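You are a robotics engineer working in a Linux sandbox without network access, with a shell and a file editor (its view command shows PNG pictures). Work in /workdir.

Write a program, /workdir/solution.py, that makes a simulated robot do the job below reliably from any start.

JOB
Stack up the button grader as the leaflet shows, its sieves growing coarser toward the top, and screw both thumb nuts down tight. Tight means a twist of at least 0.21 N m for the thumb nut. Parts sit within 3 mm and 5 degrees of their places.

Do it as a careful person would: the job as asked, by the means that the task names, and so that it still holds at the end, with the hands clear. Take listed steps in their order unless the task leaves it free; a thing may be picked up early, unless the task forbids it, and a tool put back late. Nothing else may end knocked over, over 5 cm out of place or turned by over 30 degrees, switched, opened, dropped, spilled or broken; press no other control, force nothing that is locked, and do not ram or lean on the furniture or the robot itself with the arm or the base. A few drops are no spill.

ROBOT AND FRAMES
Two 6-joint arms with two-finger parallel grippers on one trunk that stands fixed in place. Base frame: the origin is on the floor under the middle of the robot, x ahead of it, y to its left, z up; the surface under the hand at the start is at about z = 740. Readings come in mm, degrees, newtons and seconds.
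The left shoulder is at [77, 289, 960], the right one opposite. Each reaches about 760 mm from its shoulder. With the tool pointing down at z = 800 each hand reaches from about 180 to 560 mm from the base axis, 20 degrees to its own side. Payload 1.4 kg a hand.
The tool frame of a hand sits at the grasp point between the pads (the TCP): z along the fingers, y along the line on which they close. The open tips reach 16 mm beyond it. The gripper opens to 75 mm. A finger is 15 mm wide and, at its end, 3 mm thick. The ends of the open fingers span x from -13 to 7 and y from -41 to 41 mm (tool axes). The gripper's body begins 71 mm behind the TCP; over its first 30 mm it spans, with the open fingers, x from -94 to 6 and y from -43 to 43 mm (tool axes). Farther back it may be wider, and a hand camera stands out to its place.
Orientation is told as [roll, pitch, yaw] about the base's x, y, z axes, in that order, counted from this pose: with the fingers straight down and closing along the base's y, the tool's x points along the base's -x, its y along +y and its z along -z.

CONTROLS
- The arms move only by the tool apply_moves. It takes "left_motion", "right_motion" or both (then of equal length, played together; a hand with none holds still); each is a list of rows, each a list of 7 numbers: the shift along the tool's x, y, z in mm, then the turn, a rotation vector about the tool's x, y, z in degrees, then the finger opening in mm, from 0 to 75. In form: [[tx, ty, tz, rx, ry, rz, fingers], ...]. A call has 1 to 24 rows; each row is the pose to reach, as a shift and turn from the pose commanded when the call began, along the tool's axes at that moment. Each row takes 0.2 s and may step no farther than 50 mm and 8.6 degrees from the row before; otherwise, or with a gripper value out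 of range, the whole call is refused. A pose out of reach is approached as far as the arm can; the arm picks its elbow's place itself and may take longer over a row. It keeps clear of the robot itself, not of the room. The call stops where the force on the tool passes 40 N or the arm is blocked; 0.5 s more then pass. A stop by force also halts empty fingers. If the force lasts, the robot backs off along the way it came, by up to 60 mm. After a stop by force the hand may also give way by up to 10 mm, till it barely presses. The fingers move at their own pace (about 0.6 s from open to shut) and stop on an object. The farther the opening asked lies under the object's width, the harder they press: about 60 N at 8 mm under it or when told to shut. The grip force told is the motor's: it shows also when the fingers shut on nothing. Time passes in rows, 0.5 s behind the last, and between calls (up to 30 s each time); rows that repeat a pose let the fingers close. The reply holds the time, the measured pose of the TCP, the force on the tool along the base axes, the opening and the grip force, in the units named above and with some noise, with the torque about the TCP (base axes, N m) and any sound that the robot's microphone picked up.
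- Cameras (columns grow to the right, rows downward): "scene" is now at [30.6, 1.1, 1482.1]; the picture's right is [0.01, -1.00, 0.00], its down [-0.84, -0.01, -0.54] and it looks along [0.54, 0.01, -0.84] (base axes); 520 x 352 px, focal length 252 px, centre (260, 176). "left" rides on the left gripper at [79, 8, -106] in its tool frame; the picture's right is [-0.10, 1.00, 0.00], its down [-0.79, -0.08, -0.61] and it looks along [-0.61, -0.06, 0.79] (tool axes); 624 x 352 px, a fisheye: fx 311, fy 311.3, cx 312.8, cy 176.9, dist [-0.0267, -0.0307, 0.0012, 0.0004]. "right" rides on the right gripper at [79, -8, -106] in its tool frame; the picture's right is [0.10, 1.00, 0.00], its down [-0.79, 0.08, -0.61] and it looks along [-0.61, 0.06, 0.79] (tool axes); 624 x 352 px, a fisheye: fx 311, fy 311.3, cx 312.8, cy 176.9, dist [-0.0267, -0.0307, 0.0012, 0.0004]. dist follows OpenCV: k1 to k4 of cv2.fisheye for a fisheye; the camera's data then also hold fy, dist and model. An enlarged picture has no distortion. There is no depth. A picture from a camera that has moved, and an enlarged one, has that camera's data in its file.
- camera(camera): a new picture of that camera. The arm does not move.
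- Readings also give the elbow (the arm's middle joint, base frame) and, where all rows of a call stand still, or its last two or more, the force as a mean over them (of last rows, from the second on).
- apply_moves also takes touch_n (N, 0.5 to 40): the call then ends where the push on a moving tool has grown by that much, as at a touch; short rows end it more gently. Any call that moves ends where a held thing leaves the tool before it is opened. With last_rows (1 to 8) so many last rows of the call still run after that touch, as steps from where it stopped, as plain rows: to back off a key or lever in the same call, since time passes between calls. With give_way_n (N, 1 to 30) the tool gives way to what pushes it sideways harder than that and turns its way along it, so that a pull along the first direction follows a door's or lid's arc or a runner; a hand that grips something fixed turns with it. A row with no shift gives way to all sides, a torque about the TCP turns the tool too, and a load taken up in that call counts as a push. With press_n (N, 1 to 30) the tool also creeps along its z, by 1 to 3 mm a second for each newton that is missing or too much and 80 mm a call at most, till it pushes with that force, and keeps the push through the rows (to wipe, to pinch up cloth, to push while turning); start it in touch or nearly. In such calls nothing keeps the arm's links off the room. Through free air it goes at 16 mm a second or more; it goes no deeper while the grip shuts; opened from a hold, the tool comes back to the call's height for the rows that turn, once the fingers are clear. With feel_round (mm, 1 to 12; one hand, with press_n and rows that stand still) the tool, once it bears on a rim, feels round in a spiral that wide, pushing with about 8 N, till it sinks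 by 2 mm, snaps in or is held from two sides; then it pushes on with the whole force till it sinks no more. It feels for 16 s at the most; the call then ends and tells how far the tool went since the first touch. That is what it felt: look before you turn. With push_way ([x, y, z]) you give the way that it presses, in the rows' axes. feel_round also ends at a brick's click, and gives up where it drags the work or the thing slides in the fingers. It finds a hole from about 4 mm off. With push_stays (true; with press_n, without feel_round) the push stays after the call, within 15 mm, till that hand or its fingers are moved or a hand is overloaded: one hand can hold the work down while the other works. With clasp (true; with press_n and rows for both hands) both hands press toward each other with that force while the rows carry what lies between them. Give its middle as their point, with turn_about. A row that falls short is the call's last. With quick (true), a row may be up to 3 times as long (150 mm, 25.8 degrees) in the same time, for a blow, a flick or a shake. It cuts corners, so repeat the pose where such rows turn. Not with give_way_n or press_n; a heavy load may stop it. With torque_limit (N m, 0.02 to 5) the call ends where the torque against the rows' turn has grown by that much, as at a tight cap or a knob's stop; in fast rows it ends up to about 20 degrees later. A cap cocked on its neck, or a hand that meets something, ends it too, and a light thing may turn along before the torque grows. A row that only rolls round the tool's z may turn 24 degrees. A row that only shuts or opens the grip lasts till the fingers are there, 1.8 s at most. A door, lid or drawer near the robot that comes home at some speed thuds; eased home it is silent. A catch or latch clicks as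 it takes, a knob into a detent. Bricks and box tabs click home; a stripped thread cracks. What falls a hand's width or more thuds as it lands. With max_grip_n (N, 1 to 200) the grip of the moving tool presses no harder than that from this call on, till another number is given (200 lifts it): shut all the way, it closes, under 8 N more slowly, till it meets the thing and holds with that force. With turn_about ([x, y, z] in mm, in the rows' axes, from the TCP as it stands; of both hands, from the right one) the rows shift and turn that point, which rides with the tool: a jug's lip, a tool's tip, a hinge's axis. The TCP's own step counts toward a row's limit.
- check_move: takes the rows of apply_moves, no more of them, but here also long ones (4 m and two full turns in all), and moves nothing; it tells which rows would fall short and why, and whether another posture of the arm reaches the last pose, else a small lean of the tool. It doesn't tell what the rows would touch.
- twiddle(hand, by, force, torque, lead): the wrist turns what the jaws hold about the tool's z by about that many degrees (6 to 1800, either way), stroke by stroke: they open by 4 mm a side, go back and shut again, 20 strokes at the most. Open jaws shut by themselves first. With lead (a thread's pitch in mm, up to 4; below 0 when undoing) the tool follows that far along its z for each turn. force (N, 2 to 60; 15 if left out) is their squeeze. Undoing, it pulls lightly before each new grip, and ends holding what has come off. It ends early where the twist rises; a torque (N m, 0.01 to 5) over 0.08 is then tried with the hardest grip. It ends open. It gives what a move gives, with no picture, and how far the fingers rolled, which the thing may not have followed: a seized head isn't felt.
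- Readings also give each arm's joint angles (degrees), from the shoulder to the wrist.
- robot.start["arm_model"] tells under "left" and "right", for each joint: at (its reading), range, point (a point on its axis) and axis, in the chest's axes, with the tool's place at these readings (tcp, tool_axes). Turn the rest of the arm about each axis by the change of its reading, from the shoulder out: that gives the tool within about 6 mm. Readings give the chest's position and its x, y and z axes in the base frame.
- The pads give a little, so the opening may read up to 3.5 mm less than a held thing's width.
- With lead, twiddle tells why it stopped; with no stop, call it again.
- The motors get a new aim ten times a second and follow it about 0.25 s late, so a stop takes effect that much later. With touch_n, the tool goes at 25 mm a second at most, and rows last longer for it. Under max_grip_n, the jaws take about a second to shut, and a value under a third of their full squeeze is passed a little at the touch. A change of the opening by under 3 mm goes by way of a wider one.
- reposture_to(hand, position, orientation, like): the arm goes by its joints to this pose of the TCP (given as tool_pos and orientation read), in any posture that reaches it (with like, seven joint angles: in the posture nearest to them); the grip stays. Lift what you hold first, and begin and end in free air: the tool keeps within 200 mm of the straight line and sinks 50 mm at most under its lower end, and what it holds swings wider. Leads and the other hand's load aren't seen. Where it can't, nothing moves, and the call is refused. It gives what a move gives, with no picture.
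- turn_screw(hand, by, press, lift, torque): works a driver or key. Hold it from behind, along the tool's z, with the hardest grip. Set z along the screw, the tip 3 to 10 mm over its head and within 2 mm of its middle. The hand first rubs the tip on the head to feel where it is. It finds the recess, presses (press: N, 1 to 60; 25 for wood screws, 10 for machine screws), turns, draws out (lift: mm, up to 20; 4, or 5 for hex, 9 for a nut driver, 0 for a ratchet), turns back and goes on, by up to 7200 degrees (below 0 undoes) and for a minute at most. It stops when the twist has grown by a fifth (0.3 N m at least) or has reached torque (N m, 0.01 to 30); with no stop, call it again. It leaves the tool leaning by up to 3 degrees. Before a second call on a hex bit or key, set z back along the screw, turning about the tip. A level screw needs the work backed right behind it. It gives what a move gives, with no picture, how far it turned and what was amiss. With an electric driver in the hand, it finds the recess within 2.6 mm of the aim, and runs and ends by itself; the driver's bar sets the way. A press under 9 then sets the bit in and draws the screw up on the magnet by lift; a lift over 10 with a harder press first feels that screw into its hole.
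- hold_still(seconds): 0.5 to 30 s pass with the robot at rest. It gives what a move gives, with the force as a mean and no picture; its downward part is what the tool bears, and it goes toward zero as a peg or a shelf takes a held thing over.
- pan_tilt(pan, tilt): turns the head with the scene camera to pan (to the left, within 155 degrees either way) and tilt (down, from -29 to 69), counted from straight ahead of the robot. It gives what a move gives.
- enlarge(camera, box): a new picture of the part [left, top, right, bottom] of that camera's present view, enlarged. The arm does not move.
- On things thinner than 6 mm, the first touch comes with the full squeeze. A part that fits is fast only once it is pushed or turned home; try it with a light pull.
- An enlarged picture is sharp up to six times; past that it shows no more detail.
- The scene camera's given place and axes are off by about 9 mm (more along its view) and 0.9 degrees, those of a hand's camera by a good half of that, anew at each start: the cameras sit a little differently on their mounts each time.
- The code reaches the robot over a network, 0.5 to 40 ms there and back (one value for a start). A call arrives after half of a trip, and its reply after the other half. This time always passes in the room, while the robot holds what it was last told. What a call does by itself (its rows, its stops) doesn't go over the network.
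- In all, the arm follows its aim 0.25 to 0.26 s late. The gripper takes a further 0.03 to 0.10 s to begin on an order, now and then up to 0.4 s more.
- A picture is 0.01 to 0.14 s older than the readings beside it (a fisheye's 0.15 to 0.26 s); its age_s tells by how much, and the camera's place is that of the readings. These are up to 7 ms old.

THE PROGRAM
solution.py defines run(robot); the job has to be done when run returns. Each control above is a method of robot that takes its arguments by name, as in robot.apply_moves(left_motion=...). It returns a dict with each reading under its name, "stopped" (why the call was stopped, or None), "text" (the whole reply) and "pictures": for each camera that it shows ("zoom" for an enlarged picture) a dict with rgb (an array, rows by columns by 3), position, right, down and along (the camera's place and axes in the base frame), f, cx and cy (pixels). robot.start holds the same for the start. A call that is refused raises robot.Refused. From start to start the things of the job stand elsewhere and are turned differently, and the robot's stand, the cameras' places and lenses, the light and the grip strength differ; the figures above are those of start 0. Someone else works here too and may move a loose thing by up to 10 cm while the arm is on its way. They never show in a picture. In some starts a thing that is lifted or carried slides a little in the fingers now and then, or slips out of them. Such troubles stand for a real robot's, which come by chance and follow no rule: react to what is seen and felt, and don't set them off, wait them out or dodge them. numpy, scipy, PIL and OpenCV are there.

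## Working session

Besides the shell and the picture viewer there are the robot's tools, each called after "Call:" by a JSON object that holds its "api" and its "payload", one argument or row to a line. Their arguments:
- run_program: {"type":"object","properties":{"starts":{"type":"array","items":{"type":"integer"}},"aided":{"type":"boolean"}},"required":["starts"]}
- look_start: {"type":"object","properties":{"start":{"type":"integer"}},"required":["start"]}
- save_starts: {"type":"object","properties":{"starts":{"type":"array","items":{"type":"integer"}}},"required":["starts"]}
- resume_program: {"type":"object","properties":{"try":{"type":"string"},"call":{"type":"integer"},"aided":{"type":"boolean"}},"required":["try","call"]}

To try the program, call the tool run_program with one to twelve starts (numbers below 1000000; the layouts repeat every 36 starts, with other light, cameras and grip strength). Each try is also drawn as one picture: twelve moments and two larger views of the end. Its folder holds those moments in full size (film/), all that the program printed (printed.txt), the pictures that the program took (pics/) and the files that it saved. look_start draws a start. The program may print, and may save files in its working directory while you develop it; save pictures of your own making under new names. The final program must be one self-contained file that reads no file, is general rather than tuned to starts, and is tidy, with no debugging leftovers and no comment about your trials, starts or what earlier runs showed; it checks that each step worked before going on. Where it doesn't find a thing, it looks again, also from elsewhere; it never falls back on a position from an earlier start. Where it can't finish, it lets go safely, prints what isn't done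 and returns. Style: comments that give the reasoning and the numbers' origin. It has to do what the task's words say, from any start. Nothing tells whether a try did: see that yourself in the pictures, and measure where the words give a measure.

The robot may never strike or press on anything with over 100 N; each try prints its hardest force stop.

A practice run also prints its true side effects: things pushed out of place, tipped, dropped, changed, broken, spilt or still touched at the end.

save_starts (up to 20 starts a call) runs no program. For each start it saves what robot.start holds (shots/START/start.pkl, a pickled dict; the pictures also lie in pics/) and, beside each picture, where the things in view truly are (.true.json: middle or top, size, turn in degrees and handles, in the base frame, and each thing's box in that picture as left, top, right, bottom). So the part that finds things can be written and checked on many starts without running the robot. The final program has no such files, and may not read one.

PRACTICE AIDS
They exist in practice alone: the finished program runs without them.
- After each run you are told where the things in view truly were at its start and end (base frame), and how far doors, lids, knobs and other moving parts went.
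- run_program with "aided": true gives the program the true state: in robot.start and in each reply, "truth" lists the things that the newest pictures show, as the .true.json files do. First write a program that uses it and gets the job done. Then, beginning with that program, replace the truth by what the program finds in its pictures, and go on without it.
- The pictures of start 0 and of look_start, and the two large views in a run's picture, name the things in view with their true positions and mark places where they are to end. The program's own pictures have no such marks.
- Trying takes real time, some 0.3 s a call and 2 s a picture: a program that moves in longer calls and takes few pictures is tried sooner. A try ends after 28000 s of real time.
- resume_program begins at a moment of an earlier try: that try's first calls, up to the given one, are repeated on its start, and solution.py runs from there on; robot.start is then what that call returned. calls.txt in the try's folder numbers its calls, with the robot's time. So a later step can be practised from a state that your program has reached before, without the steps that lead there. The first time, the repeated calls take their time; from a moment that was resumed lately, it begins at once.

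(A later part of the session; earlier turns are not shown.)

```bash
cd /workdir/dev; cat src/40_arm.py
```

```text
# ---------------------------------------------------------------------------------- the arms

JOINTS = [0, 1, 3, 4, 5, 6]     # of the seven readings, the third is no joint
# Measured per joint, shoulder to wrist, in degrees: how far the command must lead before the
# joint gives, the middle of that dead band, how much a stop scatters, and half the play between
# motor and link. Each 100 mm of lever that the gripper's weight has adds droop and friction.
# The stiffness is in N m a degree.
FRICTION = np.array([0.23, 0.48, 0.54, 0.59, 0.41, 0.28])
BIAS = np.array([0, -0.11, -0.1, 0.06, 0.06, 0])
SCATTER = np.array([0.06, 0.2, 0.33, 0.3, 0.13, 0.12])
PLAY = np.array([0.15, 0.04, 0.025, 0.06, 0.08, 0.04])
DROOP = np.array([0, 0.14, -0.1, 0.5, 0.8, 0])
LOAD_FRICTION = np.array([0, 0.1, 0, 0, 0, 0])
STIFFNESS = np.radians([80, 80, 80, 5, 5, 5])
EASY = np.array([0, 30, 90, 30, 90, 0.0])       # mid-range posture, elbow up


class Chain:
    """The arm as its readings have it, for many postures at once."""

    def __init__(self, model, chest):
        self.axes = unit(np.array(model['axis'])[JOINTS])
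        self.points = np.array(model['point'])[JOINTS] + chest
        self.zero, self.limits = np.array(model['at'])[JOINTS], np.array(model['range'])[JOINTS].T
        left, _, right = np.linalg.svd(np.array(model['tool_axes']).T)
        self.tool = pose(np.add(model['tcp'], chest), left @ right)
        self.screws = np.zeros((6, 4, 4))
        for screw, axis, point in zip(self.screws, self.axes, self.points):
            screw[:3, :3], screw[:3, 3] = skew(axis), np.cross(point, axis)

    def forward(self, angles):
        """The tool's pose, and how it shifts and turns for a degree of each joint."""
        swing = np.radians(angles - self.zero)[..., None, None]
        steps = (np.eye(4) + np.sin(swing) * self.screws
                 + (1 - np.cos(swing)) * (self.screws @ self.screws))
        for k in range(1, 6):
            steps[..., k, :, :] = steps[..., k - 1, :, :] @ steps[..., k, :, :]
        tool = steps[..., 5, :, :] @ self.tool
        axes = (steps[..., :3, :3] @ self.axes[..., None])[..., 0]
        arms = tool[..., None, :3, 3] - carry(steps, self.points[:, None])[..., 0, :]
        return tool, np.swapaxes(np.concatenate([np.radians(np.cross(axes, arms)), axes], -1),
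                                 -1, -2)

    def solve(self, goals, seed=None):
        """Joint angles for each pose by damped Newton steps; NaN where there are none."""
        angles = np.tile(EASY if seed is None else seed, (len(goals), 1))
        if seed is None:
            wrist = carry(goals, [[-44, 0, -168]])[:, 0] - self.points[0]
            angles[:, 0] = self.axes[0, 2] * np.degrees(np.arctan2(wrist[:, 1], wrist[:, 0]))
        busy = np.arange(len(goals))
        for _ in range(30):
            tool, slopes = self.forward(angles[busy])
            miss, back = gap(tool, goals[busy]), np.swapaxes(slopes, 1, 2)
            step = np.linalg.solve(back @ slopes + 1e-3 * np.eye(6), back @ miss[..., None])[..., 0]
            step *= np.minimum(1, 20 / (abs(step).max(1, keepdims=True) + 1e-9))
            # Under 16 degrees the elbow would flip over.
            angles[busy] = np.maximum(angles[busy] + step, [-400, -400, 16, -400, 1, -400])
            busy = busy[abs(miss).max(1) > 2e-3]
            if not len(busy):
                break
        angles[busy] = np.nan
        return angles

    def strain(self, angles):
        """A cost for postures near the joints' ends, a straight elbow or a folded wrist."""
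        room = np.minimum(angles - self.limits[0], self.limits[1] - angles).min(-1)
        room = np.minimum(room, angles[..., 2] - 24)
        cost = (np.exp((12 - room.clip(0)) / 6) + ((angles[..., 4] - 90) / 55) ** 4
                + ((angles[..., 4] - 90) / 80) ** 2)
        return np.where(room > 6, cost, np.inf)


class Links:
    """The true end of an arm: its base sits askew, and its joints are offset, loose and droop.

    The spreads are those found by comparing hand pictures of the table with the readings.
    """

    def __init__(self, belief, chain):
        self.chain, self.shoulder = chain, pose(chain.points[0])
        self.root = Frame(belief, None, self.shoulder @ nudge([0, 0, -2, 0, -0.9, 0]),
                          [9, 9, 3, 0.35, 0.5, 0.35])
        self.value = np.r_[np.zeros(6), PLAY, DROOP]
        belief.enrol(self, np.r_[0.8, 0.8, 0.8, 2.2, 2.2, 2.2, 0.01 + PLAY / 3,
                                 0, 0.1, 0.2, 0.35, 0.2, 0])
        self.motors, self.slack = chain.zero.copy(), np.zeros(6)

    @staticmethod
    def corrected(value, error):
        return value + error

    def play(self):
        return np.maximum(self.value[6:12], 0.005)

    def follow(self, motors):
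        """A motor that turns back first crosses the play: slack runs from -1 to 1."""
        self.slack = np.clip(self.slack + (motors - self.motors) / self.play(), -1, 1)
        self.motors = motors

    def levers(self, angles):
        """The lever of the gripper's weight on each joint, in 100 mm."""
        tool, slopes = self.chain.forward(angles)
        weight = (tool[..., :3, :3] @ [-44, 0, -110])[..., None]
        rise = (np.degrees(slopes[..., 2, :]) + slopes[..., 3, :] * weight[..., 1, :]
                - slopes[..., 4, :] * weight[..., 0, :])
        return -rise / 100

    def bend(self, angles):
        return self.value[:6] + self.value[12:] * self.levers(angles)

    def angles(self):
        return self.motors + self.bend(self.motors) - self.value[6:12] * self.slack

    def footing(self):
        return self.root.pose() @ inverse(self.shoulder)

    def pose(self):
        return self.footing() @ self.chain.forward(self.angles())[0]

    def jacobian(self):
        tool, slopes = self.chain.forward(self.angles())
        slopes = np.kron(np.eye(2), tool[:3, :3].T) @ slopes
        result = transfer(inverse(self.shoulder) @ tool) @ self.root.jacobian()
        result[:, self.slots] += np.c_[slopes, -slopes * self.slack,
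                                       slopes * self.levers(self.motors)]
        return result


def tool_reading(reply, name):
    axes = Rotation.from_euler('xyz', reply[name + '_orientation'], degrees=True).as_matrix()
    return pose(reply[name + '_tool_pos'], axes @ DOWN)


def line_between(start, end, pace):
    """Poses on a straight way, at most pace mm apart, that ease in at the end."""
    step = gap(start, end)
    far = max(length(step[:3]), 4 * length(step[3:]))       # 4 mm count as much as a degree
    marks, stride = [far], 2.0
    while marks[-1] > stride + 1:
        marks.append(marks[-1] - stride)
        stride = min(pace, 2.5 * stride)
    return [shifted(start, step * mark / (far + 1e-9)) for mark in reversed(marks)]


class Servo:
    """Keeps track of the pose that the robot is told to hold, and of its joints' friction.

    Rows count from the commanded pose, which the robot never tells. So a Kalman filter of its
    own learns the error of that pose (six moves) and each joint's extra friction (six angles)
    from how the joints trail. Its spreads were fitted to recordings of free moves.
    """

    FRESH = np.diag(np.r_[loose(0.3, 0.3), 0.11 * FRICTION + 0.4 * LOAD_FRICTION] ** 2)
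    DRIFT = np.diag(np.r_[loose(0.06, 0.01), np.zeros(6)] ** 2)
    STOP = np.diag(loose(0.33, 0.11) ** 2)

    def __init__(self, links, command):
        self.links, self.command = links, command
        self.way, self.extra, self.cov = np.ones(6), np.zeros(6), self.FRESH.copy()

    def fade(self, kept):
        """Keep only these shares of what has been learnt."""
        self.extra *= kept[6:]
        self.cov = self.FRESH + np.outer(kept, kept) * (self.cov - self.FRESH)

    def restart(self, command, moved):
        self.command, self.way = command, np.where(abs(moved) > SCATTER, np.sign(moved), self.way)
        self.fade(np.repeat([0, 1], 6))

    def advance(self, command, moved):
        link = block_diag(transfer(inverse(self.command) @ command), np.eye(6))
        self.command, self.cov = command, link @ self.cov @ link.T + self.DRIFT
        self.fade(np.repeat([1, math.exp(-length(moved) / 150)], 6))

    def leads(self, angles):
        """For some postures in turn: the leads for friction and for play, which both depend on
        the way that a joint last moved, and which joints are still on the move at the end.
        """
        anchor, ways = self.links.angles(), []
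        for posture in angles:
            change = posture - anchor
            self.way = np.where(change * self.way < -SCATTER / 3, -self.way, self.way)
            pressing = change * self.way > 0
            anchor = np.where(pressing, posture, anchor)
            ways.append(self.way)
        friction = FRICTION + LOAD_FRICTION * abs(self.links.levers(angles)) + self.extra
        return BIAS + ways * friction, ways * self.links.play(), pressing

    def learn(self, surplus, sliding):
        """A joint that slides trails by just its lead, and no joint trails by more."""
        tool, slopes = self.links.chain.forward(self.links.motors)
        telling = sliding | (surplus * self.way > 0)
        to_joints = np.linalg.inv(np.kron(np.eye(2), tool[:3, :3].T) @ slopes)[telling]
        rows = np.c_[-to_joints, np.diag(self.way)[telling]]
        noise = to_joints @ self.STOP @ to_joints.T + np.diag(SCATTER[telling] ** 2 / 4)
        gain = self.cov @ rows.T @ np.linalg.inv(rows @ self.cov @ rows.T + noise)
        error = gain @ surplus[telling].clip(-1.5, 1.5)
        self.command, self.extra = self.command @ nudge(error[:6]), self.extra + error[6:]
        self.cov = self.cov - gain @ rows @ self.cov


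class Gripper(Frame):
    """The fingers. As a parent, it holds a part."""

    shape = gripper(75.0)


class Arm:
    """One arm with its gripper and camera. Goals are true poses of the fingers."""

    WANDER = loose(0.5, 0.1)    # what the model of Links leaves unexplained between postures

    def __init__(self, robot, belief, name):
        self.robot, self.name, self.side = robot, name, 1 if name == 'left' else -1
        start = robot.start
        self.chain = Chain(start['arm_model'][name], start['chest position'])
        self.links = Links(belief, self.chain)
        self.wander = Frame(belief, self.links, np.eye(4), self.WANDER)
        self.hand = Gripper(belief, self.wander, np.eye(4), loose(0.7, 0.25))
        self.servo, picture = Servo(self.links, tool_reading(start, name)), start['pictures'][name]
        self.camera = Camera(belief, name, picture, self.wander,
                             inverse(self.servo.command) @ camera_pose(picture),
                             [3.5, 3.5, 6.5, 0.4, 0.4, 0.4])
        self.opening, self.width, self.held, self.way_out = 75.0, 75.0, None, None
        self.berth, self.parked = pose([230, 470 * self.side, 990], aimed(40 * self.side, 0)), False

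    def pose(self):
        return self.hand.pose()

    def outward(self, place):
        return unit((place[:3, 3] - self.chain.points[0]) * [1, 1, 0])

    def call(self, control, **arguments):
        reply = getattr(self.robot, control)(**arguments)
        # The pose is read more finely than the joint angles, so they are worked out from it.
        motors = np.array(reply[self.name + '_joint angles'])[JOINTS]
        exact = self.chain.solve(tool_reading(reply, self.name)[None], motors)[0]
        motors = exact if abs(exact - motors).max() < 0.5 else motors
        travel = length(motors - self.links.motors)
        self.links.follow(motors)
        keep = math.exp(-travel / 40)
        self.wander.value = nudge(keep * gap(np.eye(4), self.wander.value))
        self.wander.loosen(self.WANDER * math.sqrt(1.01 - keep ** 2), keep)
        width = reply[self.name + '_width']
        if abs(width - self.width) > 0.4:
            self.hand.shape = gripper(max(width, 0.0))
        self.width, self.reply = width, reply
        return reply

    def reposture(self, goal, like):
        """Go by the joints to a pose as read. After it the commanded pose is known again."""
        angles = Rotation.from_matrix(goal[:3, :3] @ DOWN).as_euler('xyz', degrees=True)
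        before = self.links.motors
        self.call('reposture_to', hand=self.name, position=goal[:3, 3].tolist(),
                  orientation=angles.tolist(), like=np.insert(like, 2, 0).tolist())
        self.servo.restart(goal, self.links.motors - before)

    def play_rows(self, aims, **limits):
        """Send commanded poses, in as many rows and calls as it takes."""
        self.parked, commands = False, [self.servo.command]
        for aim in aims:
            last, step = commands[-1], gap(commands[-1], aim)
            count = int(max(length(step[:3]) / 45, length(step[3:]) / 8)) + 1    # a row's limits
            commands += [shifted(last, step * k / count) for k in range(1, count + 1)]
        for first in range(1, len(commands), 24):
            batch, before = np.array(commands[first:first + 24]), self.links.motors
            rows = [[*step, self.opening]
                    for step in gap(np.eye(4), inverse(self.servo.command) @ batch).tolist()]
            reply = self.call('apply_moves', **{self.name + '_motion': rows}, **limits)
            self.servo.advance(batch[-1], self.links.motors - before)
            if reply['stopped'] or 'out of reach' in reply['text']:
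                self.servo.restart(tool_reading(reply, self.name), np.zeros(6))
                with suppress(self.robot.Refused):
                    self.reposture(self.servo.command, self.links.motors)
                if reply['stopped']:
                    raise Trouble(f"the {self.name} arm stopped: {reply['stopped']}")
                raise OutOfReach(f'the {self.name} arm fell short of a pose')

    def grip(self, opening, force=None):
        self.opening = float(opening)
        self.play_rows([self.servo.command], **({'max_grip_n': force} if force else {}))

    def spans(self, width):
        """Whether the fingers are shut on something that thick; the pads give by up to 3.5 mm."""
        return self.opening == 0 and self.width > max(0.8, width - 4)

    def take(self, name, width, squeeze):
        before = self.opening
        self.grip(0, squeeze)
        if not self.spans(width) or self.width > before - 11:       # they have 14 mm of play
            raise Trouble(f'the fingers closed to {self.width} mm on the {name}')

    def angles_for(self, goals):
        tip = inverse(self.wander.value @ self.hand.value)
        return self.chain.solve(inverse(self.links.footing()) @ np.array(goals) @ tip)

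    def poses_for(self, angles):
        tip = self.wander.value @ self.hand.value
        return self.links.footing() @ self.chain.forward(angles)[0] @ tip

    def give(self, angles, force):
        """How far the joints yield when the hand bears its load and pushes through its middle."""
        tool, slopes = self.chain.forward(angles)
        force, middle = np.array(force, float), np.zeros(3)
        if self.held:
            force[2] += self.held.shape.handling.weight
            middle = carry(self.held.value, [[0, 0, self.held.shape.height / 2]])[0]
        moment = np.cross(tool[..., :3, :3] @ middle, force) / 1000
        return (np.degrees(force @ slopes[..., :3, :]) / 1000
                + (moment[..., None] * slopes[..., 3:, :]).sum(-2)) / STIFFNESS

    def drive(self, path, force=(0, 0, 0), free=True):
        """Follow true poses, one a row. Only moves through free air teach about the friction."""
        angles = self.angles_for(path)
        # With the elbow all but straight, the hand may be centimetres from where it is read.
        if not np.isfinite(angles).all() or angles[-1, 2] < 27:
            raise OutOfReach(f"a pose is out of the {self.name} arm's reach")
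        leads, play, pressing = self.servo.leads(angles)
        leads += self.give(angles, force)
        aims = (angles - self.links.bend(angles) + play + leads).clip(
            self.chain.limits[0] + 0.5, self.chain.limits[1] - 0.5)
        before = self.links.motors
        self.play_rows(self.chain.forward(aims)[0])
        if free:
            self.servo.learn(aims[-1] - leads[-1] - self.links.motors,
                             pressing & (abs(self.links.motors - before) > 2 * SCATTER))

    def go(self, goal, pace=15.0, **how):
        self.drive(line_between(self.pose(), goal, pace), **how)

    def sink(self, goal, height, **how):
        """Straight down to a goal from that high above it, slowly enough to get in line first."""
        self.drive([raised(goal, lift) for lift in np.linspace(height, 0, int(height / 3) + 2)],
                   **how)

    def land(self, goal, height, within):
        """Every stop scatters by about a millimetre, and more where joints have just turned back.

        So a stop that misses is not corrected on the spot: the hand comes down anew.
        """
        for attempt in range(3):
            if attempt:
                self.go(raised(goal, height + 4))
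            self.sink(goal, height)
            miss = gap(self.pose(), goal)
            NOTE('    landed', miss)
            if length(miss[:3] * [1, 1, 0.5]) < within * (1 + attempt / 4):
                return

    def leave(self):
        """Go back up the way that the hand came down, at first straight up."""
        if self.way_out is not None:
            start, top = self.pose(), self.way_out
            clear = raised(start, np.clip(top[2, 3] - start[2, 3], 0, 26))
            try:
                self.drive([*line_between(clear, start, 10)[-2::-1], *line_between(clear, top, 20)])
            except OutOfReach:      # close to its own stand the robot takes no small steps
                self.way_out = None
                self.drive([clear, top])
            self.way_out = None

    def park(self):
        """Beside the table, where the arm hides nothing from the scene camera."""
        self.reposture(self.berth, self.chain.solve(self.berth[None])[0])
        self.parked = True
```

```bash
cd /workdir/dev; cat src/45_room.py src/47_plan.py
```

```text
# ---------------------------------------------------------------------------------- planning

HEADINGS = np.arange(-120, 121, 8.0)
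PITCHES = (0, 10, 20, 28, 35, 41, 46, 50)   # by 57 degrees the hand camera meets the table
FOREIGN_HEIGHT = 75     # allowed for whatever lies beside the work; clothes stand 65 mm high
TIPS = 12               # so many balls of hand_balls are fingertips
# The robot keeps clear of the shelf that it stands on and of its arms' feet. These blocks cover
# the poses that check_move refuses, with 10 mm to spare for the errors of the readings.
STAND = [block((0, 170), (-500, 500), (700, 854)), block((0, 125), (240, 360), (700, 960)),
         block((0, 125), (-360, -240), (700, 960))]

# A way to take or leave a part: `hold` is the tool's pose in the part's axes, `heading` the yaw
# of those axes. The hand comes down `rise` mm, and with each of them it moves out by `slant`.
Grip = namedtuple('Grip', 'cost arm hold heading rise slant')
NO_GRIP = Grip(np.inf, None, None, 0, 0, 0)


def cheapest(grips):
    return min(grips, key=lambda grip: grip.cost, default=NO_GRIP)


def hand_balls(opening, camera_side):
    """Balls (x, y, z, radius) that fill the hand, from the task's figures, pictures and touch."""
    def pair(x, y, z, radius):
        return [(x, side * (opening / 2 + y), z, radius) for side in (1, -1)]
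    fingers = [(3.5, 1.5, 13, 3), (-3, 1.5, 11, 3), (2, 3, -2, 4), (-8, 3, -2, 4),
               (1, 5, -16, 5.5), (-14, 4, -16, 5.5), (-2, 9, -33, 9), (-22, 7, -33, 9),
               (-5, 13, -55, 13), (-28, 10, -55, 13), (-45, 8, -60, 10)]
    plate = [(x, y, -86, 17) for x in (-78, -55, -32, -9) for y in (-27, 0, 27)] + [(-88, 0, -77, 8)]
    wrist = [(-44, 0, -125, 36), (-44, 0, -168, 50), (-44, 0, -230, 45)]
    camera = [(86, 18 * camera_side, -120, 16), (86, -2 * camera_side, -120, 16),
              (80, 8 * camera_side, -108, 12), (50, 4 * camera_side, -125, 14), (15, 0, -130, 14)]
    return np.array([ball for finger in fingers for ball in pair(*finger)] + plate + wrist + camera)


def load_balls(shape, in_hand):
    """Balls along the outside of a held part, in tool axes."""
    if shape is BAR:
        centres, radius = [(x, y, 6) for x in np.linspace(-77, 77, 13) for y in (-10, 10)], 7
    elif shape.radius > 20:
        centres, radius = [(45 * math.cos(a), 45 * math.sin(a), z)
                           for a in np.radians(range(0, 360, 15)) for z in (6, 25)], 6
    else:
        centres, radius = [(0, 0, shape.height / 2)], shape.radius
    return np.c_[carry(in_hand, centres), [radius] * len(centres)]


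def hold_pose(handling, pitch, side=1):
    """The tool's pose in a part's axes. The middle of the pads lies at x = 1.5."""
    axes = aimed(0, pitch)
    return pose([0, side * handling.aside, handling.height] - axes @ [1.5, 0, handling.depth], axes)


def opening_for(handling, hold):
    """Fingers that come down askew have to be wider apart."""
    return handling.width + handling.play + handling.width * abs(hold[0, 1])


def holds(shape, rough):
    """All the holds on a part, each with a cost: leaning fingers meet more and see less.

    A fallen part is turned up by leaning the hand from 50 degrees one way to 40 the other way.
    Rough holds are only good for bringing a part closer: the bar is taken askew, a fallen part
    from either end, anything else by the very fingertips and as high up as may be.
    """
    handling = shape.handling
    found = [((pitch / 45) ** 2, hold_pose(handling, pitch, side))
             for pitch in PITCHES for side in ((1, -1) if handling.aside else (1,))]
    if isinstance(shape, Fallen):
        found = found + [(cost, spin(180) @ hold) for cost, hold in found] if rough else found[-1:]
    elif rough and shape is BAR:
        found += [(2 + abs(askew) / 8, spin(askew) @ hold_pose(handling, pitch))
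                  for askew in (12, -12, 21, -21, 30, -30) for pitch in (41, 48)]
    elif rough and not handling.aside:
        tips = handling._replace(depth=13, height=handling.height + 2)
        found += [(pitch / 4 - 10, hold_pose(tips, pitch)) for pitch in (50, 53, 56)]
    return found


def eased(hold):
    """On the table a part may be let go a little askew, since the hand can lean only so far."""
    pitch = -math.degrees(math.asin(hold[2, 0]))
    return hold @ pose(axes=turn([0, pitch - np.clip(pitch, -36, 56), 0]))


def faced(place, headings):
    """A level part's pose at that place, for each heading."""
    return np.array([pose(place[:3, 3]) @ spin(heading) for heading in headings])


def backed(tools, rise, slant):
    """Where the hand is on its way to a goal, at some height. The last 30 mm are upright."""
    return pose(-slant * max(0, rise - 30)) @ raised(tools, rise)


class Room:
    """Knows what is in a hand's way, and chooses grips and routes that keep clear of it."""

    def __init__(self, parts, arms):
        self.parts, self.arms, self.base = parts, arms, parts[0]
        self.foreign = np.full(GRID.shape[:2], 999.0)
        self.floor = np.ones(GRID.shape[:2], bool)
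        self.shunned = []       # arms and their goals, where a mishap has happened

    def map(self, eyes):
        """All that is neither wood nor a part is foreign, save the drop in front of the table."""
        ours = np.any([footprint(part, spread=True) < 12 for part in self.parts if part.known], 0)
        other = cv2.morphologyEx(np.uint8(~eyes.clear & ~ours), cv2.MORPH_OPEN, np.ones((9, 9)))
        wood = cv2.morphologyEx(np.uint8(eyes.table & (eyes.clear | ours)), cv2.MORPH_OPEN,
                                np.ones((15, 15)))
        front = np.median(wood.argmax(0)[wood.any(0)]).astype(int)
        self.floor = eyes.table & (other == 0)
        self.floor[:front], other[:front + 10] = False, 0
        self.foreign = CELL * cv2.distanceTransform(1 - other, cv2.DIST_L2, 5)

    def gaps(self, tools, balls, skip=(), table=True):
        """For each pose and ball, the room left to the table, the robot's stand and the parts."""
        centres = carry(tools, balls[:, :3])
        gaps = centres[..., 2] - TABLE if table else np.full(centres.shape[:-1], 999.0)
        near = centres[..., 0] < 200 + balls[:, 3]
        for solid in STAND:
            gaps[near] = np.minimum(gaps[near], solid.distance(centres[near]))
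        for part in self.parts:
            if part.known and part not in skip and not isinstance(part.parent, Gripper):
                local = carry(inverse(part.pose()), centres)
                near = ((length(local[..., :2]) < part.shape.radius + balls[:, 3] + 30)
                        & (local[..., 2] < part.shape.height + balls[:, 3] + 30))
                for solid in part.shape.solids:
                    gaps[near] = np.minimum(gaps[near], solid.distance(local[near]))
        return gaps - balls[:, 3]

    def foreign_gaps(self, tools, balls):
        centres = carry(tools, balls[:, :3])
        if not self.base.known:     # its rods may stand anywhere
            return centres[..., 2] - TABLE - ROD_TOP - balls[:, 3]
        cell = ((centres[..., :2] - GRID[0, 0]) / CELL).clip(0, np.subtract(GRID.shape[:2], 1))
        beside = self.foreign[cell[..., 0].astype(int), cell[..., 1].astype(int)]
        return np.maximum(beside, centres[..., 2] - TABLE - FOREIGN_HEIGHT) - balls[:, 3]

    def costs(self, arm, tools, opening, touched, rise, slant=0, load=np.zeros((0, 4))):
        """How awkward each pose is to reach from `rise` above; infinite if it cannot be done.

        The fingertips and the load are meant to come close to the table and the `touched` parts.
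        """
        costs = arm.chain.strain(arm.angles_for(tools))
        fine = np.isfinite(costs)
        if fine.any():
            tools, balls = tools[fine], hand_balls(opening, arm.side)
            column = np.array([backed(tools, lift, slant)
                               for lift in np.linspace(0, rise, int(rise / 12) + 2)])
            top = arm.chain.strain(arm.angles_for(column[-1]))
            tips = self.gaps(column, np.r_[balls[:TIPS], load], touched, table=False).min((0, 2))
            body = self.gaps(column, balls[TIPS:]).min((0, 2))
            risk = (2 * np.exp(-tips.clip(0) / 3) + 4 * np.exp(-body.clip(0) / 6)
                    + 1.5 * (self.foreign_gaps(tools, balls[TIPS:]).min(1) < 5))
            for goal in (goal for culprit, goal in self.shunned if culprit is arm):
                risk += 1.5 * np.exp(-(gap(tools, goal) ** 2 / loose(40, 20) ** 2).sum(1))
            costs[fine] += np.where((tips > 0.5) & (body > 2), risk + top / 3, np.inf)
        return costs

    def best_end(self, arm, part, hold, place):
        """The cheapest way to have a part in some hold at a place, to take it or to leave it.

        Near the rods the hand has to come down past them; where the arm cannot reach that high
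        above the place, it may come in slantwise from its shoulder.
        """
        handling, low = part.shape.handling, on_table(place)
        headings = yaw_of(place) + np.array(part.shape.faces) if part.shape.faces else HEADINGS
        backward = hold[2, 0] > 0.2     # then the wrist hangs far out over the table
        near = length(place[:2, 3] - self.base.pose()[:2, 3]) < (350 if backward else 150)
        rise = max(TABLE + ROD_TOP + 25 - place[2, 3] if near else 0, 60 if low else 0)
        touched = [part] + [other for other in self.parts if other.parent is self.base and not low]
        tools, best = faced(place, headings) @ hold, NO_GRIP
        for slope in (0, 0.3, 0.6) if low else (0,):
            if best.cost > 1.5:
                slant = slope * arm.outward(place)
                load = load_balls(part.shape, inverse(hold))[:None if slope else 0]
                costs = slope + self.costs(arm, tools, opening_for(handling, hold), touched,
                                           rise, slant, load)
                best = cheapest([best, Grip(costs.min(), arm, hold, headings[costs.argmin()],
                                            rise, slant)])
        return best

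    def best_grip(self, part, places, rough=False):
        """The cheapest grip that has a part at all these places, as it is at the first."""
        best = NO_GRIP
        for (cost, hold), arm in itertools.product(holds(part.shape, rough), self.arms):
            for place in places[::-1]:
                if cost < best.cost:
                    grip = self.best_end(arm, part, hold, place)
                    cost += grip.cost
            if cost < best.cost:
                best = grip._replace(cost=cost)
        return best

    def best_sweep(self, place):
        """The grip on a nut that can swing farthest about its rod, and the two ends of the swing.

        Up there the camera is clear of the table, so the fingers may lean further than usual.
        """
        best, ends, handling = NO_GRIP, None, NUT.handling
        for arm, pitch in itertools.product(self.arms, (*PITCHES, 56, 62)):
            hold, opening = hold_pose(handling, pitch), handling.width + handling.play
            costs = self.costs(arm, faced(place, HEADINGS) @ hold, opening, self.parts, 6)
            low = high = middle = costs.argmin()
            while low > 0 and costs[low - 1] < 2:
                low -= 1
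            while high + 1 < len(costs) and costs[high + 1] < 2:
                high += 1
            cost = 10 / max(high - low, 1e-9) + (pitch / 80) ** 2
            if cost < min(best.cost, 9):
                cost += self.costs(arm, faced(place, HEADINGS[[middle]]) @ hold, opening,
                                   self.parts, 30)[0]
                if cost < best.cost:
                    best, ends = Grip(cost, arm, hold, HEADINGS[middle], 30, 0), HEADINGS[[low, high]]
        return best, ends

    def route(self, arm, goal, margin=14.0):
        """Poses on the joints' straight way to a goal, the shoulder lifted to keep the margin.

        It is lifted no more than that, so that a part that slips out has less far to fall.
        """
        start, end = arm.links.angles(), arm.angles_for([goal])[0]
        if not np.isfinite(end).all():
            raise OutOfReach(f"a pose is out of the {arm.name} arm's reach")
        balls = hand_balls(max(arm.opening, arm.width), arm.side)
        if arm.held:
            balls = np.r_[balls, load_balls(arm.held.shape, arm.held.value)]
        count = int(abs((end - start) / [2.2, 3, 3, 5, 5, 7]).max()) + 2    # some 20 mm a step
        path, lifts, shoulder = np.linspace(start, end, count), np.arange(30.0), np.eye(6)[1]
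        column = arm.poses_for(path - lifts[:, None, None] * shoulder)
        room = np.minimum(self.gaps(column, balls), self.foreign_gaps(column, balls)).min(2)
        room[:, [0, -1]] = margin       # the two ends are given
        need = ((room < margin) * (lifts[:, None] + 1)).max(0)
        # Rise a step early, and then by 3 degrees, some 25 mm, a step at most.
        apart = abs(np.arange(count)[:, None] - np.arange(count))
        need = (need - 3 * (apart - 1).clip(0)).max(1).clip(0)
        path = arm.poses_for(np.maximum(path - need[:, None] * shoulder, arm.chain.limits[0] + 2))
        way = np.array([arm.pose(), *line_between(arm.pose(), path[0], 20), *path[1:-1],
                        *line_between(path[-2], path[-1], 20), *line_between(path[-1], goal, 20)])
        room = self.gaps(way, balls).min(1)
        if room.min() < min(room[0], room[-1], 5) - 3:
            raise Trouble(f'the {arm.name} hand finds no clear way')
        return way[1:]


HARD = 2.6      # seats that cost more than this are at the very end of an arm's reach
AWKWARD = 4.5   # the same for taking a part and seating it, together


def dragged(place, rod, step):
    """Where the base ends when a rod, free to spin in the fingers, is moved by a step.

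    It slides along the pull and turns by the pull's moment over the square of 79 mm, which is
    the measured mean radius of its feet's friction.
    """
    for _ in range(20):
        lever = np.cross([0, 0, 1], place[:3, 0] * rod) / 79
        slide = np.linalg.solve(np.eye(3) + np.outer(lever, lever), step * [1, 1, 0] / 20)
        place = shifted(place, np.r_[slide, 0, 0, math.degrees(lever @ slide / 79)])
    return place


class Planner:
    """Looks ahead: rehearses the job in the model, and finds ways round what cannot be done."""

    def __init__(self, room):
        self.room, self.base, self.stack = room, room.base, room.parts[1:]

    def free_seats(self, part):
        """Where on the base a part may go; collars and nuts have two seats."""
        seats = [pose([x, 0, part.level]) for x in
                 ((ROD_X, -ROD_X) if part.shape in (COLLAR, NUT) else (0,))]
        taken = [other.value[0, 3] for other in self.stack
                 if other is not part and other.shape is part.shape and other.seated]
        return [seat for seat in seats if all(abs(x - seat[0, 3]) > 20 for x in taken)]

    def fitting(self, part, place):
        """The best grip to bring a part from a place to a seat, and that seat.

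        A fallen part has to be turned up first, and needs the grip for that.
        """
        if isinstance(part.shape, Fallen):
            return self.room.best_grip(part, [place]), None
        return min(((self.room.best_grip(part, [place, self.base.pose() @ seat]), seat)
                    for seat in self.free_seats(part)), key=lambda plan: plan[0].cost)

    @contextmanager
    def rehearsal(self, site, until=None):
        """For a while, imagine the base at a site and all parts before `until` on it."""
        before = [dict(vars(part)) for part in self.room.parts]
        self.base.value = site
        for part in itertools.takewhile(lambda part: part is not until, self.stack):
            if not part.seated:
                part.parent, part.value, part.seated = self.base, self.free_seats(part)[0], True
        try:
            yield
        finally:
            for part, state in zip(self.room.parts, before):
                vars(part).update(state)

    def hardship(self, site):
        """The cost of the worst seat with the base at a site. The trays' are never the worst."""
        bar = self.stack[6]
        with self.rehearsal(site, bar):
            costs = [self.room.best_grip(bar, [site @ pose([0, 0, bar.level])]).cost]
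        with self.rehearsal(site):
            for part in self.stack[-2:]:
                costs += [self.room.best_grip(part, [part.pose()]).cost + 1,
                          self.room.best_sweep(part.pose())[0].cost]
        return max(costs)

    def rod_grip(self, rod, step):
        """The best grip on a rod, with room for the hand all along a drag."""
        grips, foot, handling = [], self.base.pose() @ pose([rod, 0, 0]), BASE.handling
        for arm, pitch in itertools.product(self.room.arms, (41, 46, 52, 58)):
            hold, opening = hold_pose(handling, pitch), handling.width + handling.play
            tools = faced(foot, HEADINGS) @ hold
            slant = 0.6 * arm.outward(foot)
            costs = self.room.costs(arm, tools, opening, [self.base], 105, slant)
            for share in (0.3, 0.6, 1):
                with self.rehearsal(dragged(self.base.pose(), rod, share * step), self.stack[0]):
                    costs += self.room.costs(arm, pose(share * step) @ tools, opening,
                                             [self.base], 0) / 3
            grips.append(Grip(costs.min(), arm, hold, HEADINGS[costs.argmin()], 105, slant))
        return cheapest(grips)

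    def in_the_way(self, sites):
        """The loose parts that the base would come close to at any of these sites."""
        room = np.min([footprint(self.base, site) for site in sites], axis=0)
        return [part for part in self.stack
                if part.known and part.parent is None and room[footprint(part) < 0].min() < 12]

    def best_drag(self):
        """The rod to pull toward the robot and the step, or nothing if the base may stay."""
        site = self.base.pose()
        best, plan = self.hardship(site), None
        NOTE('hardship', best)
        if best <= HARD:
            return None
        best = min(best, 20) + 2
        for distance, rod in itertools.product((35, 55, 75, 100, 130, 160), (ROD_X, -ROD_X)):
            step = np.array([-distance, 0, 0])
            sites = [dragged(site, rod, share * step) for share in (0.3, 0.6, 1)]
            cost = distance / 80 + 0.5 * len(self.in_the_way(sites))
            if cost + 1.5 < best and self.room.floor[footprint(self.base, sites[-1]) < 0].all():
                hardship = self.hardship(sites[-1])
                cost += hardship + 2 * (hardship > HARD)
                if cost < best and np.isfinite(self.rod_grip(rod, step).cost):
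                    best, plan = cost, (rod, step, sites)
                NOTE('  drag', rod, distance, hardship, cost, best)
        return plan

    def spots(self, part, sites):
        """Free places on the table for a part, the roomiest and handiest first."""
        room = CELL * cv2.distanceTransform(np.uint8(self.room.floor), cv2.DIST_L2, 5)
        room = np.min([room, *(footprint(self.base, site) - 10 for site in sites),
                       *(footprint(other) for other in self.stack
                         if other is not part and other.known and other.parent is None)], axis=0)
        found, bar = [], part.shape is BAR
        for yaw in (0, 45, 90, 135) if bar else (0, 75, -75) if part.shape.faces else (0,):
            along = np.outer(np.linspace(-67, 67, 7) if bar else [0], spin(yaw)[:2, 0])
            free = np.min([np.roll(room, (-offset / CELL).astype(int), (0, 1))
                           for offset in along], axis=0) - min(part.shape.radius, 16 if bar else 50)
            for spot, margin in zip(GRID[::12, ::12].reshape(-1, 2), free[::12, ::12].ravel()):
                if margin > 14:
                    cost = length((spot - [390, 0]) / [200, 500]) - min(margin, 45) / 45
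                    found.append((cost, pose([*spot, TABLE]) @ spin(yaw)))
        return [place for _, place in sorted(found, key=lambda entry: entry[0])]

    def relay(self, part, sites, reach):
        """The best spot that `reach` has a grip for: grip, spot, and the cost of seating from it."""
        best, plan, tried = np.inf, (NO_GRIP, None, np.inf), []
        for place in self.spots(part, sites):
            if any(length(gap(place, other)) < 45 for other in tried):
                continue
            tried.append(place)
            grip = reach(place)
            if grip.cost < best:
                with self.rehearsal(sites[-1], part):
                    later = min(self.fitting(part, place)[0].cost, 50)
                if grip.cost + later < best:
                    best, plan = grip.cost + later, (grip, place, later)
            if best < 1.5 + len(tried) / 3 or len(tried) == 30:
                break
        NOTE('relay', part.name, best, plan[2], len(tried), plan[0].arm and (plan[1][:2, 3], yaw_of(plan[1])))
        return plan
```

```bash
cd /workdir/dev; sed -n 1,330p src/50_job.py
```

```text
# ----------------------------------------------------------------------------------- the job

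# Poses that turn every joint both ways over the work, to learn an arm's errors from:
# (x, y and heading toward the arm's own side, pitch, finger opening).
VIEWS = ((330, 200, -5, 0, 75), (390, 90, -65, 12, 40), (400, 200, 15, 20, 15),
         (300, 110, -35, 0, 55))
LOOKOUTS = ((510, 230, -50, 22, 75), (330, 220, -70, 0, 75), (400, 300, 10, 0, 75))
SEATED = 1.9    # a part caught on a rim or a rod's tip stands at least 2.4 mm too high
# Under a push the soft wrist slides a caught part ahead by half the overshoot. To find the hole,
# the part is drawn back across it, and then round it: (ahead, aside).
WIGGLE = ([(ahead, 0) for ahead in (1.5, 3, 1.5, 0, -1.5, -3, -4.5, -6, -7, -5, -3)]
          + [(-1 - 2 * math.cos(a), 2 * math.sin(a)) for a in np.radians(range(36, 361, 36))]
          + [(-1, 0)])
# Tight is 0.21 N m, and a reading of the twist scatters by 0.07. With three times the scatter to
# spare, this is what one reading has to show, or the mean of three.
TWIST, MEAN_TWIST = 0.44, 0.33


class Seating:
    """A hand with a part over its seat. Offsets are (ahead, aside, up) as the hand faces."""

    def __init__(self, arm, base, seat):
        self.arm, self.part, self.base, self.seat = arm, arm.held, base, seat

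    def goal(self, *offset):
        return self.base.pose() @ self.seat @ pose(offset) @ inverse(self.part.value)

    def miss(self):
        return (inverse(self.base.pose() @ self.seat) @ self.part.pose())[:3, 3]

    def ease(self, aside, up):
        """Lower the part to some height over its seat; tells whether it got there."""
        self.arm.sink(self.goal(-0.5, aside, up), max(self.miss()[2] - up - 2, 1), free=False)
        NOTE('down', up, self.miss(), self.arm.reply[self.arm.name + '_wrist_force'])
        if self.miss()[2] > up + 2.6:
            self.arm.drive([self.goal(x, aside + y, up - 1) for x, y in WIGGLE], free=False)
            NOTE('wiggled', self.miss(), self.arm.reply[self.arm.name + '_wrist_force'])
        return self.miss()[2] < up + 1.5 + SEATED

    def lower(self, aside):
        """Home by 10 mm at a time, so that a part that has caught is never pushed hard."""
        entry = self.part.shape.handling.entry
        steps = np.linspace(-1.5, entry - 5, math.ceil((entry - 3.5) / 10) + 1)[::-1]
        return all(self.ease(aside * (up == steps[0]), up) for up in steps)


class Wrench:
    """A hand at a nut that is on its rod. It turns the nut by swinging about the rod."""

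    def __init__(self, nut, grip, ends):
        self.nut, self.grip, self.arm = nut, grip, grip.arm
        self.heading, (self.low, self.high) = grip.heading, ends

    def goal(self, heading):
        return faced(self.nut.pose(), [heading])[0] @ self.grip.hold

    def swing(self, heading, free=True):
        way = np.linspace(self.heading, heading, int(abs(heading - self.heading) / 7) + 2)[1:]
        self.arm.drive([self.goal(step) for step in way], free=free)
        self.heading = heading

    def stroke(self, angle, step, squeeze):
        """Grip and turn clockwise, which is down the thread; yields the moments read on the way."""
        self.swing(self.high)
        self.arm.take(self.nut.name, NUT.handling.width, squeeze)
        count = math.ceil(angle / step)
        for _ in range(count):
            self.nut.value = raised(self.nut.value, -THREAD * angle / count / 360)
            self.swing(self.heading - angle / count, free=False)
            NOTE('  turn', self.heading, self.arm.reply[self.arm.name + '_moment'][2], NUTS())
            yield self.arm.reply[self.arm.name + '_moment'][2]

    def let_go(self):
        self.arm.grip(NUT.handling.width + NUT.handling.play)

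    def leave(self):
        self.swing(self.grip.heading)
        self.arm.leave()


class Job:
    def __init__(self, robot):
        self.robot, self.belief = robot, Belief()
        self.base = Part(self.belief, 'base', BASE)
        self.stack = [Part(self.belief, *entry) for entry in STACK]
        self.parts, self.tiers, self.nuts = [self.base, *self.stack], self.stack[:6], self.stack[-2:]
        self.arms = [Arm(robot, self.belief, name) for name in ('left', 'right')]
        self.eyes, self.room = Eyes(robot, self.belief, self.parts), Room(self.parts, self.arms)
        self.eyes.grippers = [arm.hand for arm in self.arms]
        self.planner = Planner(self.room)
        self.idle = [[], []]        # the moments read while each nut spun freely
        self.scene, self.aim, self.tight = None, None, []

    # ---- looking

    def begin(self):
        for arm in self.arms:
            arm.park()
        self.robot.pan_tilt(pan=0, tilt=60)
        picture = self.robot.camera(camera='scene')['pictures']['scene']
        self.scene = Camera(self.belief, 'scene', picture, None, camera_pose(picture),
                            [6, 6, 10, 0.7, 0.7, 0.7])
        self.survey()
        self.room.map(self.eyes)

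    def search(self, sights):
        """Large parts first, and the lid before the pan, which it could be taken for."""
        for part in sorted(self.parts, key=lambda p: (p.shape is not LID, -p.shape.radius)):
            if not part.known:
                self.eyes.find(part, sights)
        NOTE('search: missing', [p.name for p in self.parts if not p.known]); TRUTH(self); LOST(self)

    def survey(self):
        """With the arms out of the way, look over the table for the parts that are not known."""
        for arm in self.arms:
            self.park(arm)
        tile = np.array(list(itertools.product((-170, 170), (-200, 200), [TABLE])))
        sights = [self.eyes.shoot(self.scene, tile + [x, y, 0])
                  for x in (340, 620) for y in (0, -330, 330)]
        if self.eyes.table is None:
            self.eyes.map_table(sights)
        self.search(sights)

    def peer(self, arm, x, y, heading, pitch, opening):
        """A wide hand picture from above the rods."""
        arm.opening = opening
        self.travel(arm, pose([x, arm.side * y, 960], aimed(arm.side * heading, pitch)))
        arm.call('hold_still', seconds=0.5)
        corners = carry(arm.camera.pose(), [(-0.62, -0.62, 1), (0.62, 0.62, 1)])
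        return self.eyes.shoot(arm.camera, corners)

    def locate(self, *parts):
        """Look for whatever is not known; the base and these parts have to be found.

        What the grader hides from the head, a free hand may see from the side.
        """
        def missing():
            return [part.name for part in (self.base, *parts) if not part.known]

        if not all(part.known for part in self.parts):
            self.survey()
        for arm, view in itertools.product(self.arms, LOOKOUTS):
            if missing() and not arm.held:
                self.search([self.peer(arm, *view)])
        if missing():
            raise Trouble(f'the {missing()[0]} is not to be found')

    def calibrate(self, arm):
        for view in VIEWS:
            sight, saved = self.peer(arm, *view), self.belief.save()
            if self.eyes.absorb(sight, [arm.hand])[arm.hand] < GOOD_FIT:
                self.belief.restore(saved)
            self.eyes.study(sight)
        TRUTH(self)

    def look(self, arm, *parts):
        """A hand picture of some parts; it lags, so the arm rests first."""
        arm.call('hold_still', seconds=0.5)
        if arm.held and not arm.spans(arm.held.shape.handling.width):
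            raise Trouble(f'the {arm.held.name} has left the fingers')
        return self.eyes.study(self.eyes.shoot(arm.camera, self.eyes.around(parts, 20)), parts)

    def look_at_grader(self, arm, *parts):
        """Before a hand goes in among the rods: is the grader, if in view, still where it was?"""
        fits = [found for part, found in self.look(arm, self.base, *parts).items()
                if part is self.base or part.seated]
        self.base.known = sum(fits) >= len(fits) / 2
        if not self.base.known:
            raise Trouble('the base is not where it was seen')

    # ---- moving

    def travel(self, arm, goal):
        """Only one arm is ever over the table."""
        if goal is not arm.berth:
            self.park(self.arms[arm is self.arms[0]])
        arm.drive(self.room.route(arm, goal))

    def park(self, arm):
        if not arm.parked:
            self.travel(arm, arm.berth)
            arm.park()

    def come(self, grip, goal):
        """Go to where the way down to a goal begins, and note it as the way out again."""
        top, self.aim = backed(goal, grip.rise, grip.slant), (grip.arm, goal)
        self.travel(grip.arm, top)
        grip.arm.way_out = top

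    # ---- taking and leaving parts

    def pick(self, part, grip):
        arm, handling = grip.arm, part.shape.handling
        NOTE('PICK', part.name, grip.cost, arm.name, round(tilt_of(grip.hold @ pose(axes=DOWN))), grip[3:])

        def grasp(height=0):
            place = part.pose()
            turned = grip.heading - yaw_of(place)
            turned = 180 * round(turned / 180) if part.shape.faces else turned
            return backed(place @ spin(turned) @ grip.hold, height, grip.slant)

        arm.opening = opening_for(handling, grip.hold)
        self.come(grip, grasp())
        for height in (min(50, grip.rise), 24):
            arm.go(grasp(height))
            if not self.look(arm, part).get(part):
                part.known = False
                raise Trouble(f'the {part.name} is not where it was seen')
        arm.land(grasp(), 20, 2.0)
        arm.take(part.name, handling.width, handling.squeeze)
        NOTE('gripped', part.name, arm.width, arm.reply[arm.name + '_grip_force'], gap(arm.pose(), grasp())); TRUTH(self, [part])
        # The pads square the part up across the fingers; along them it stays as it stood.
        slip = (inverse(grasp()) @ arm.pose())[:3, 3] * [1, 0, 1]
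        part.put(arm.hand, inverse(grip.hold @ pose(slip)),
                 [1.5 if handling.aside else 0.7, 0.5, 0.7, 1.5, 1.5, 1.5])
        arm.held = part
        arm.leave()
        seen = self.look(arm, part)
        NOTE('in hand', seen.get(part), gap(inverse(grip.hold), part.value)); TRUTH(self, [part])

    def leaving(self, arm, place):
        """The best way to leave the held part at a place."""
        hold = inverse(arm.held.value)
        return self.room.best_end(arm, arm.held, eased(hold) if on_table(place) else hold, place)

    def release(self, arm, parent, value, sigma):
        """Open, and look whether the part stays put; gives whether it was seen."""
        part, arm.held = arm.held, None
        part.put(parent, value, sigma)
        arm.grip(part.shape.handling.width + part.shape.handling.play)
        arm.go(raised(arm.pose(), 24), 10, free=False)
        seen = self.look(arm, part).get(part)
        NOTE('released', part.name, seen, gap(value, part.value)); TRUTH(self, [part, self.base])
        arm.leave()
        return seen

    def set_down(self, arm, place):
        """Leave the held part on the table."""
        part, grip = arm.held, self.leaving(arm, place)
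        if grip.arm is None:
            raise Trouble(f'the {part.name} cannot be set down as it is held')
        place = faced(place, [grip.heading])[0]
        self.come(grip, place @ grip.hold)
        arm.go(raised(place @ grip.hold, 28))
        self.look(arm, part)
        arm.sink(raised(place, -1) @ eased(inverse(part.value)), 24, free=False)
        part.known = self.release(arm, None, levelled(part.pose()), sliding(1.5, 1.5))

    def put_aside(self, arm):
        """Leave the held part wherever it is best taken again."""
        place = self.planner.relay(arm.held, [self.base.pose()],
                                   lambda place: self.leaving(arm, place))[1]
        if place is None:
            raise Trouble(f'there is no room to put the {arm.held.name} down')
        self.set_down(arm, place)

    def relay(self, part, sites, cost=np.inf):
        """Move a part off the base's sites, if it can then be seated for well under this cost."""
        grip, place, later = self.planner.relay(
            part, sites, lambda place: self.room.best_grip(part, [part.pose(), place], rough=True))
        if max(later + 1.5, grip.cost) < cost:
            self.pick(part, grip)
            self.set_down(grip.arm, place)
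            self.locate(part)

    def inspect(self, part):
        """From above a nut looks much the same whichever way it lies; from the side it does not."""
        part.shape = part.shape.upright
        grip = cheapest(self.room.best_end(arm, part, hold_pose(part.shape.handling, 41), part.pose())
                        for arm in self.arms)
        grip = grip if grip.arm else self.room.best_grip(part, [part.pose()], rough=True)
        if grip.arm is None:
            raise Trouble(f'no hand can reach the {part.name}')
        arm, goal = grip.arm, faced(part.pose(), [grip.heading])[0] @ grip.hold
        arm.opening = opening_for(part.shape.handling, grip.hold)
        self.come(grip, goal)
        arm.go(raised(goal, 30))
        arm.call('hold_still', seconds=0.5)
        self.eyes.settle(part, part.pose(), self.eyes.shoot(arm.camera, self.eyes.around([part], 20)))
        TRUTH(self, [part])
        arm.leave()
        if not part.known:
            raise Trouble(f'the {part.name} is not where it was seen')

    def stand_up(self, part):
        """Find a part and, if it has fallen over, turn it up by a quarter turn at a time."""
        for _ in range(6):
            self.locate(part)
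            if part.maybe_fallen:
                self.inspect(part)
            part.maybe_fallen = isinstance(part.shape, Fallen)
            if not part.maybe_fallen:
                return
            grip, fallen = self.planner.fitting(part, part.pose())[0], part.shape
            if grip.cost > AWKWARD:
                self.relay(part, [self.base.pose()], grip.cost)
                grip = self.planner.fitting(part, part.pose())[0]
            if grip.arm and part.shape is fallen:
                self.pick(part, grip)
                part.shape = fallen.upper
                part.put(grip.arm.hand, part.value @ fallen.lie @ inverse(fallen.upper.lie), SLIDE)
                self.put_aside(grip.arm)
        raise Trouble(f'the {part.name} cannot be stood up')

    def look_at_stack(self, arm, *parts):
        """After a touch: each tier has play in the one below, so they may all have shifted."""
        for tier in self.tiers:
            if tier.seated:
                tier.loosen(sliding(0.7, 0), keep=0.7)
        return self.look(arm, *parts)

    def enter(self, seating, below):
        """Line the held part up by two looks and lower it; if it catches, try a little aside."""
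        arm, part, entry = seating.arm, seating.part, seating.part.shape.handling.entry
        for aside in (0, 0, 1.5, -1.5):
            arm.go(seating.goal(0, 0, entry + 20))
            seen = self.look(arm, part, below)
            NOTE('seen', SEEN(seen), seating.miss()); TRUTH(self, [self.base, part, below])
            arm.land(seating.goal(0, aside, entry + 6), 12, 1.3)
            seen = self.look(arm, part, below)
            NOTE('seen', SEEN(seen), seating.miss()); TRUTH(self, [self.base, part, below])
            lowered = seating.lower(aside)
            self.look_at_stack(arm, part, below)
            NOTE('down seen', seating.miss()); TRUTH(self, [self.base, part, below])
            if lowered and seating.miss()[2] < SEATED:
                return
        raise Trouble(f'the {part.name} does not go into its seat')
```

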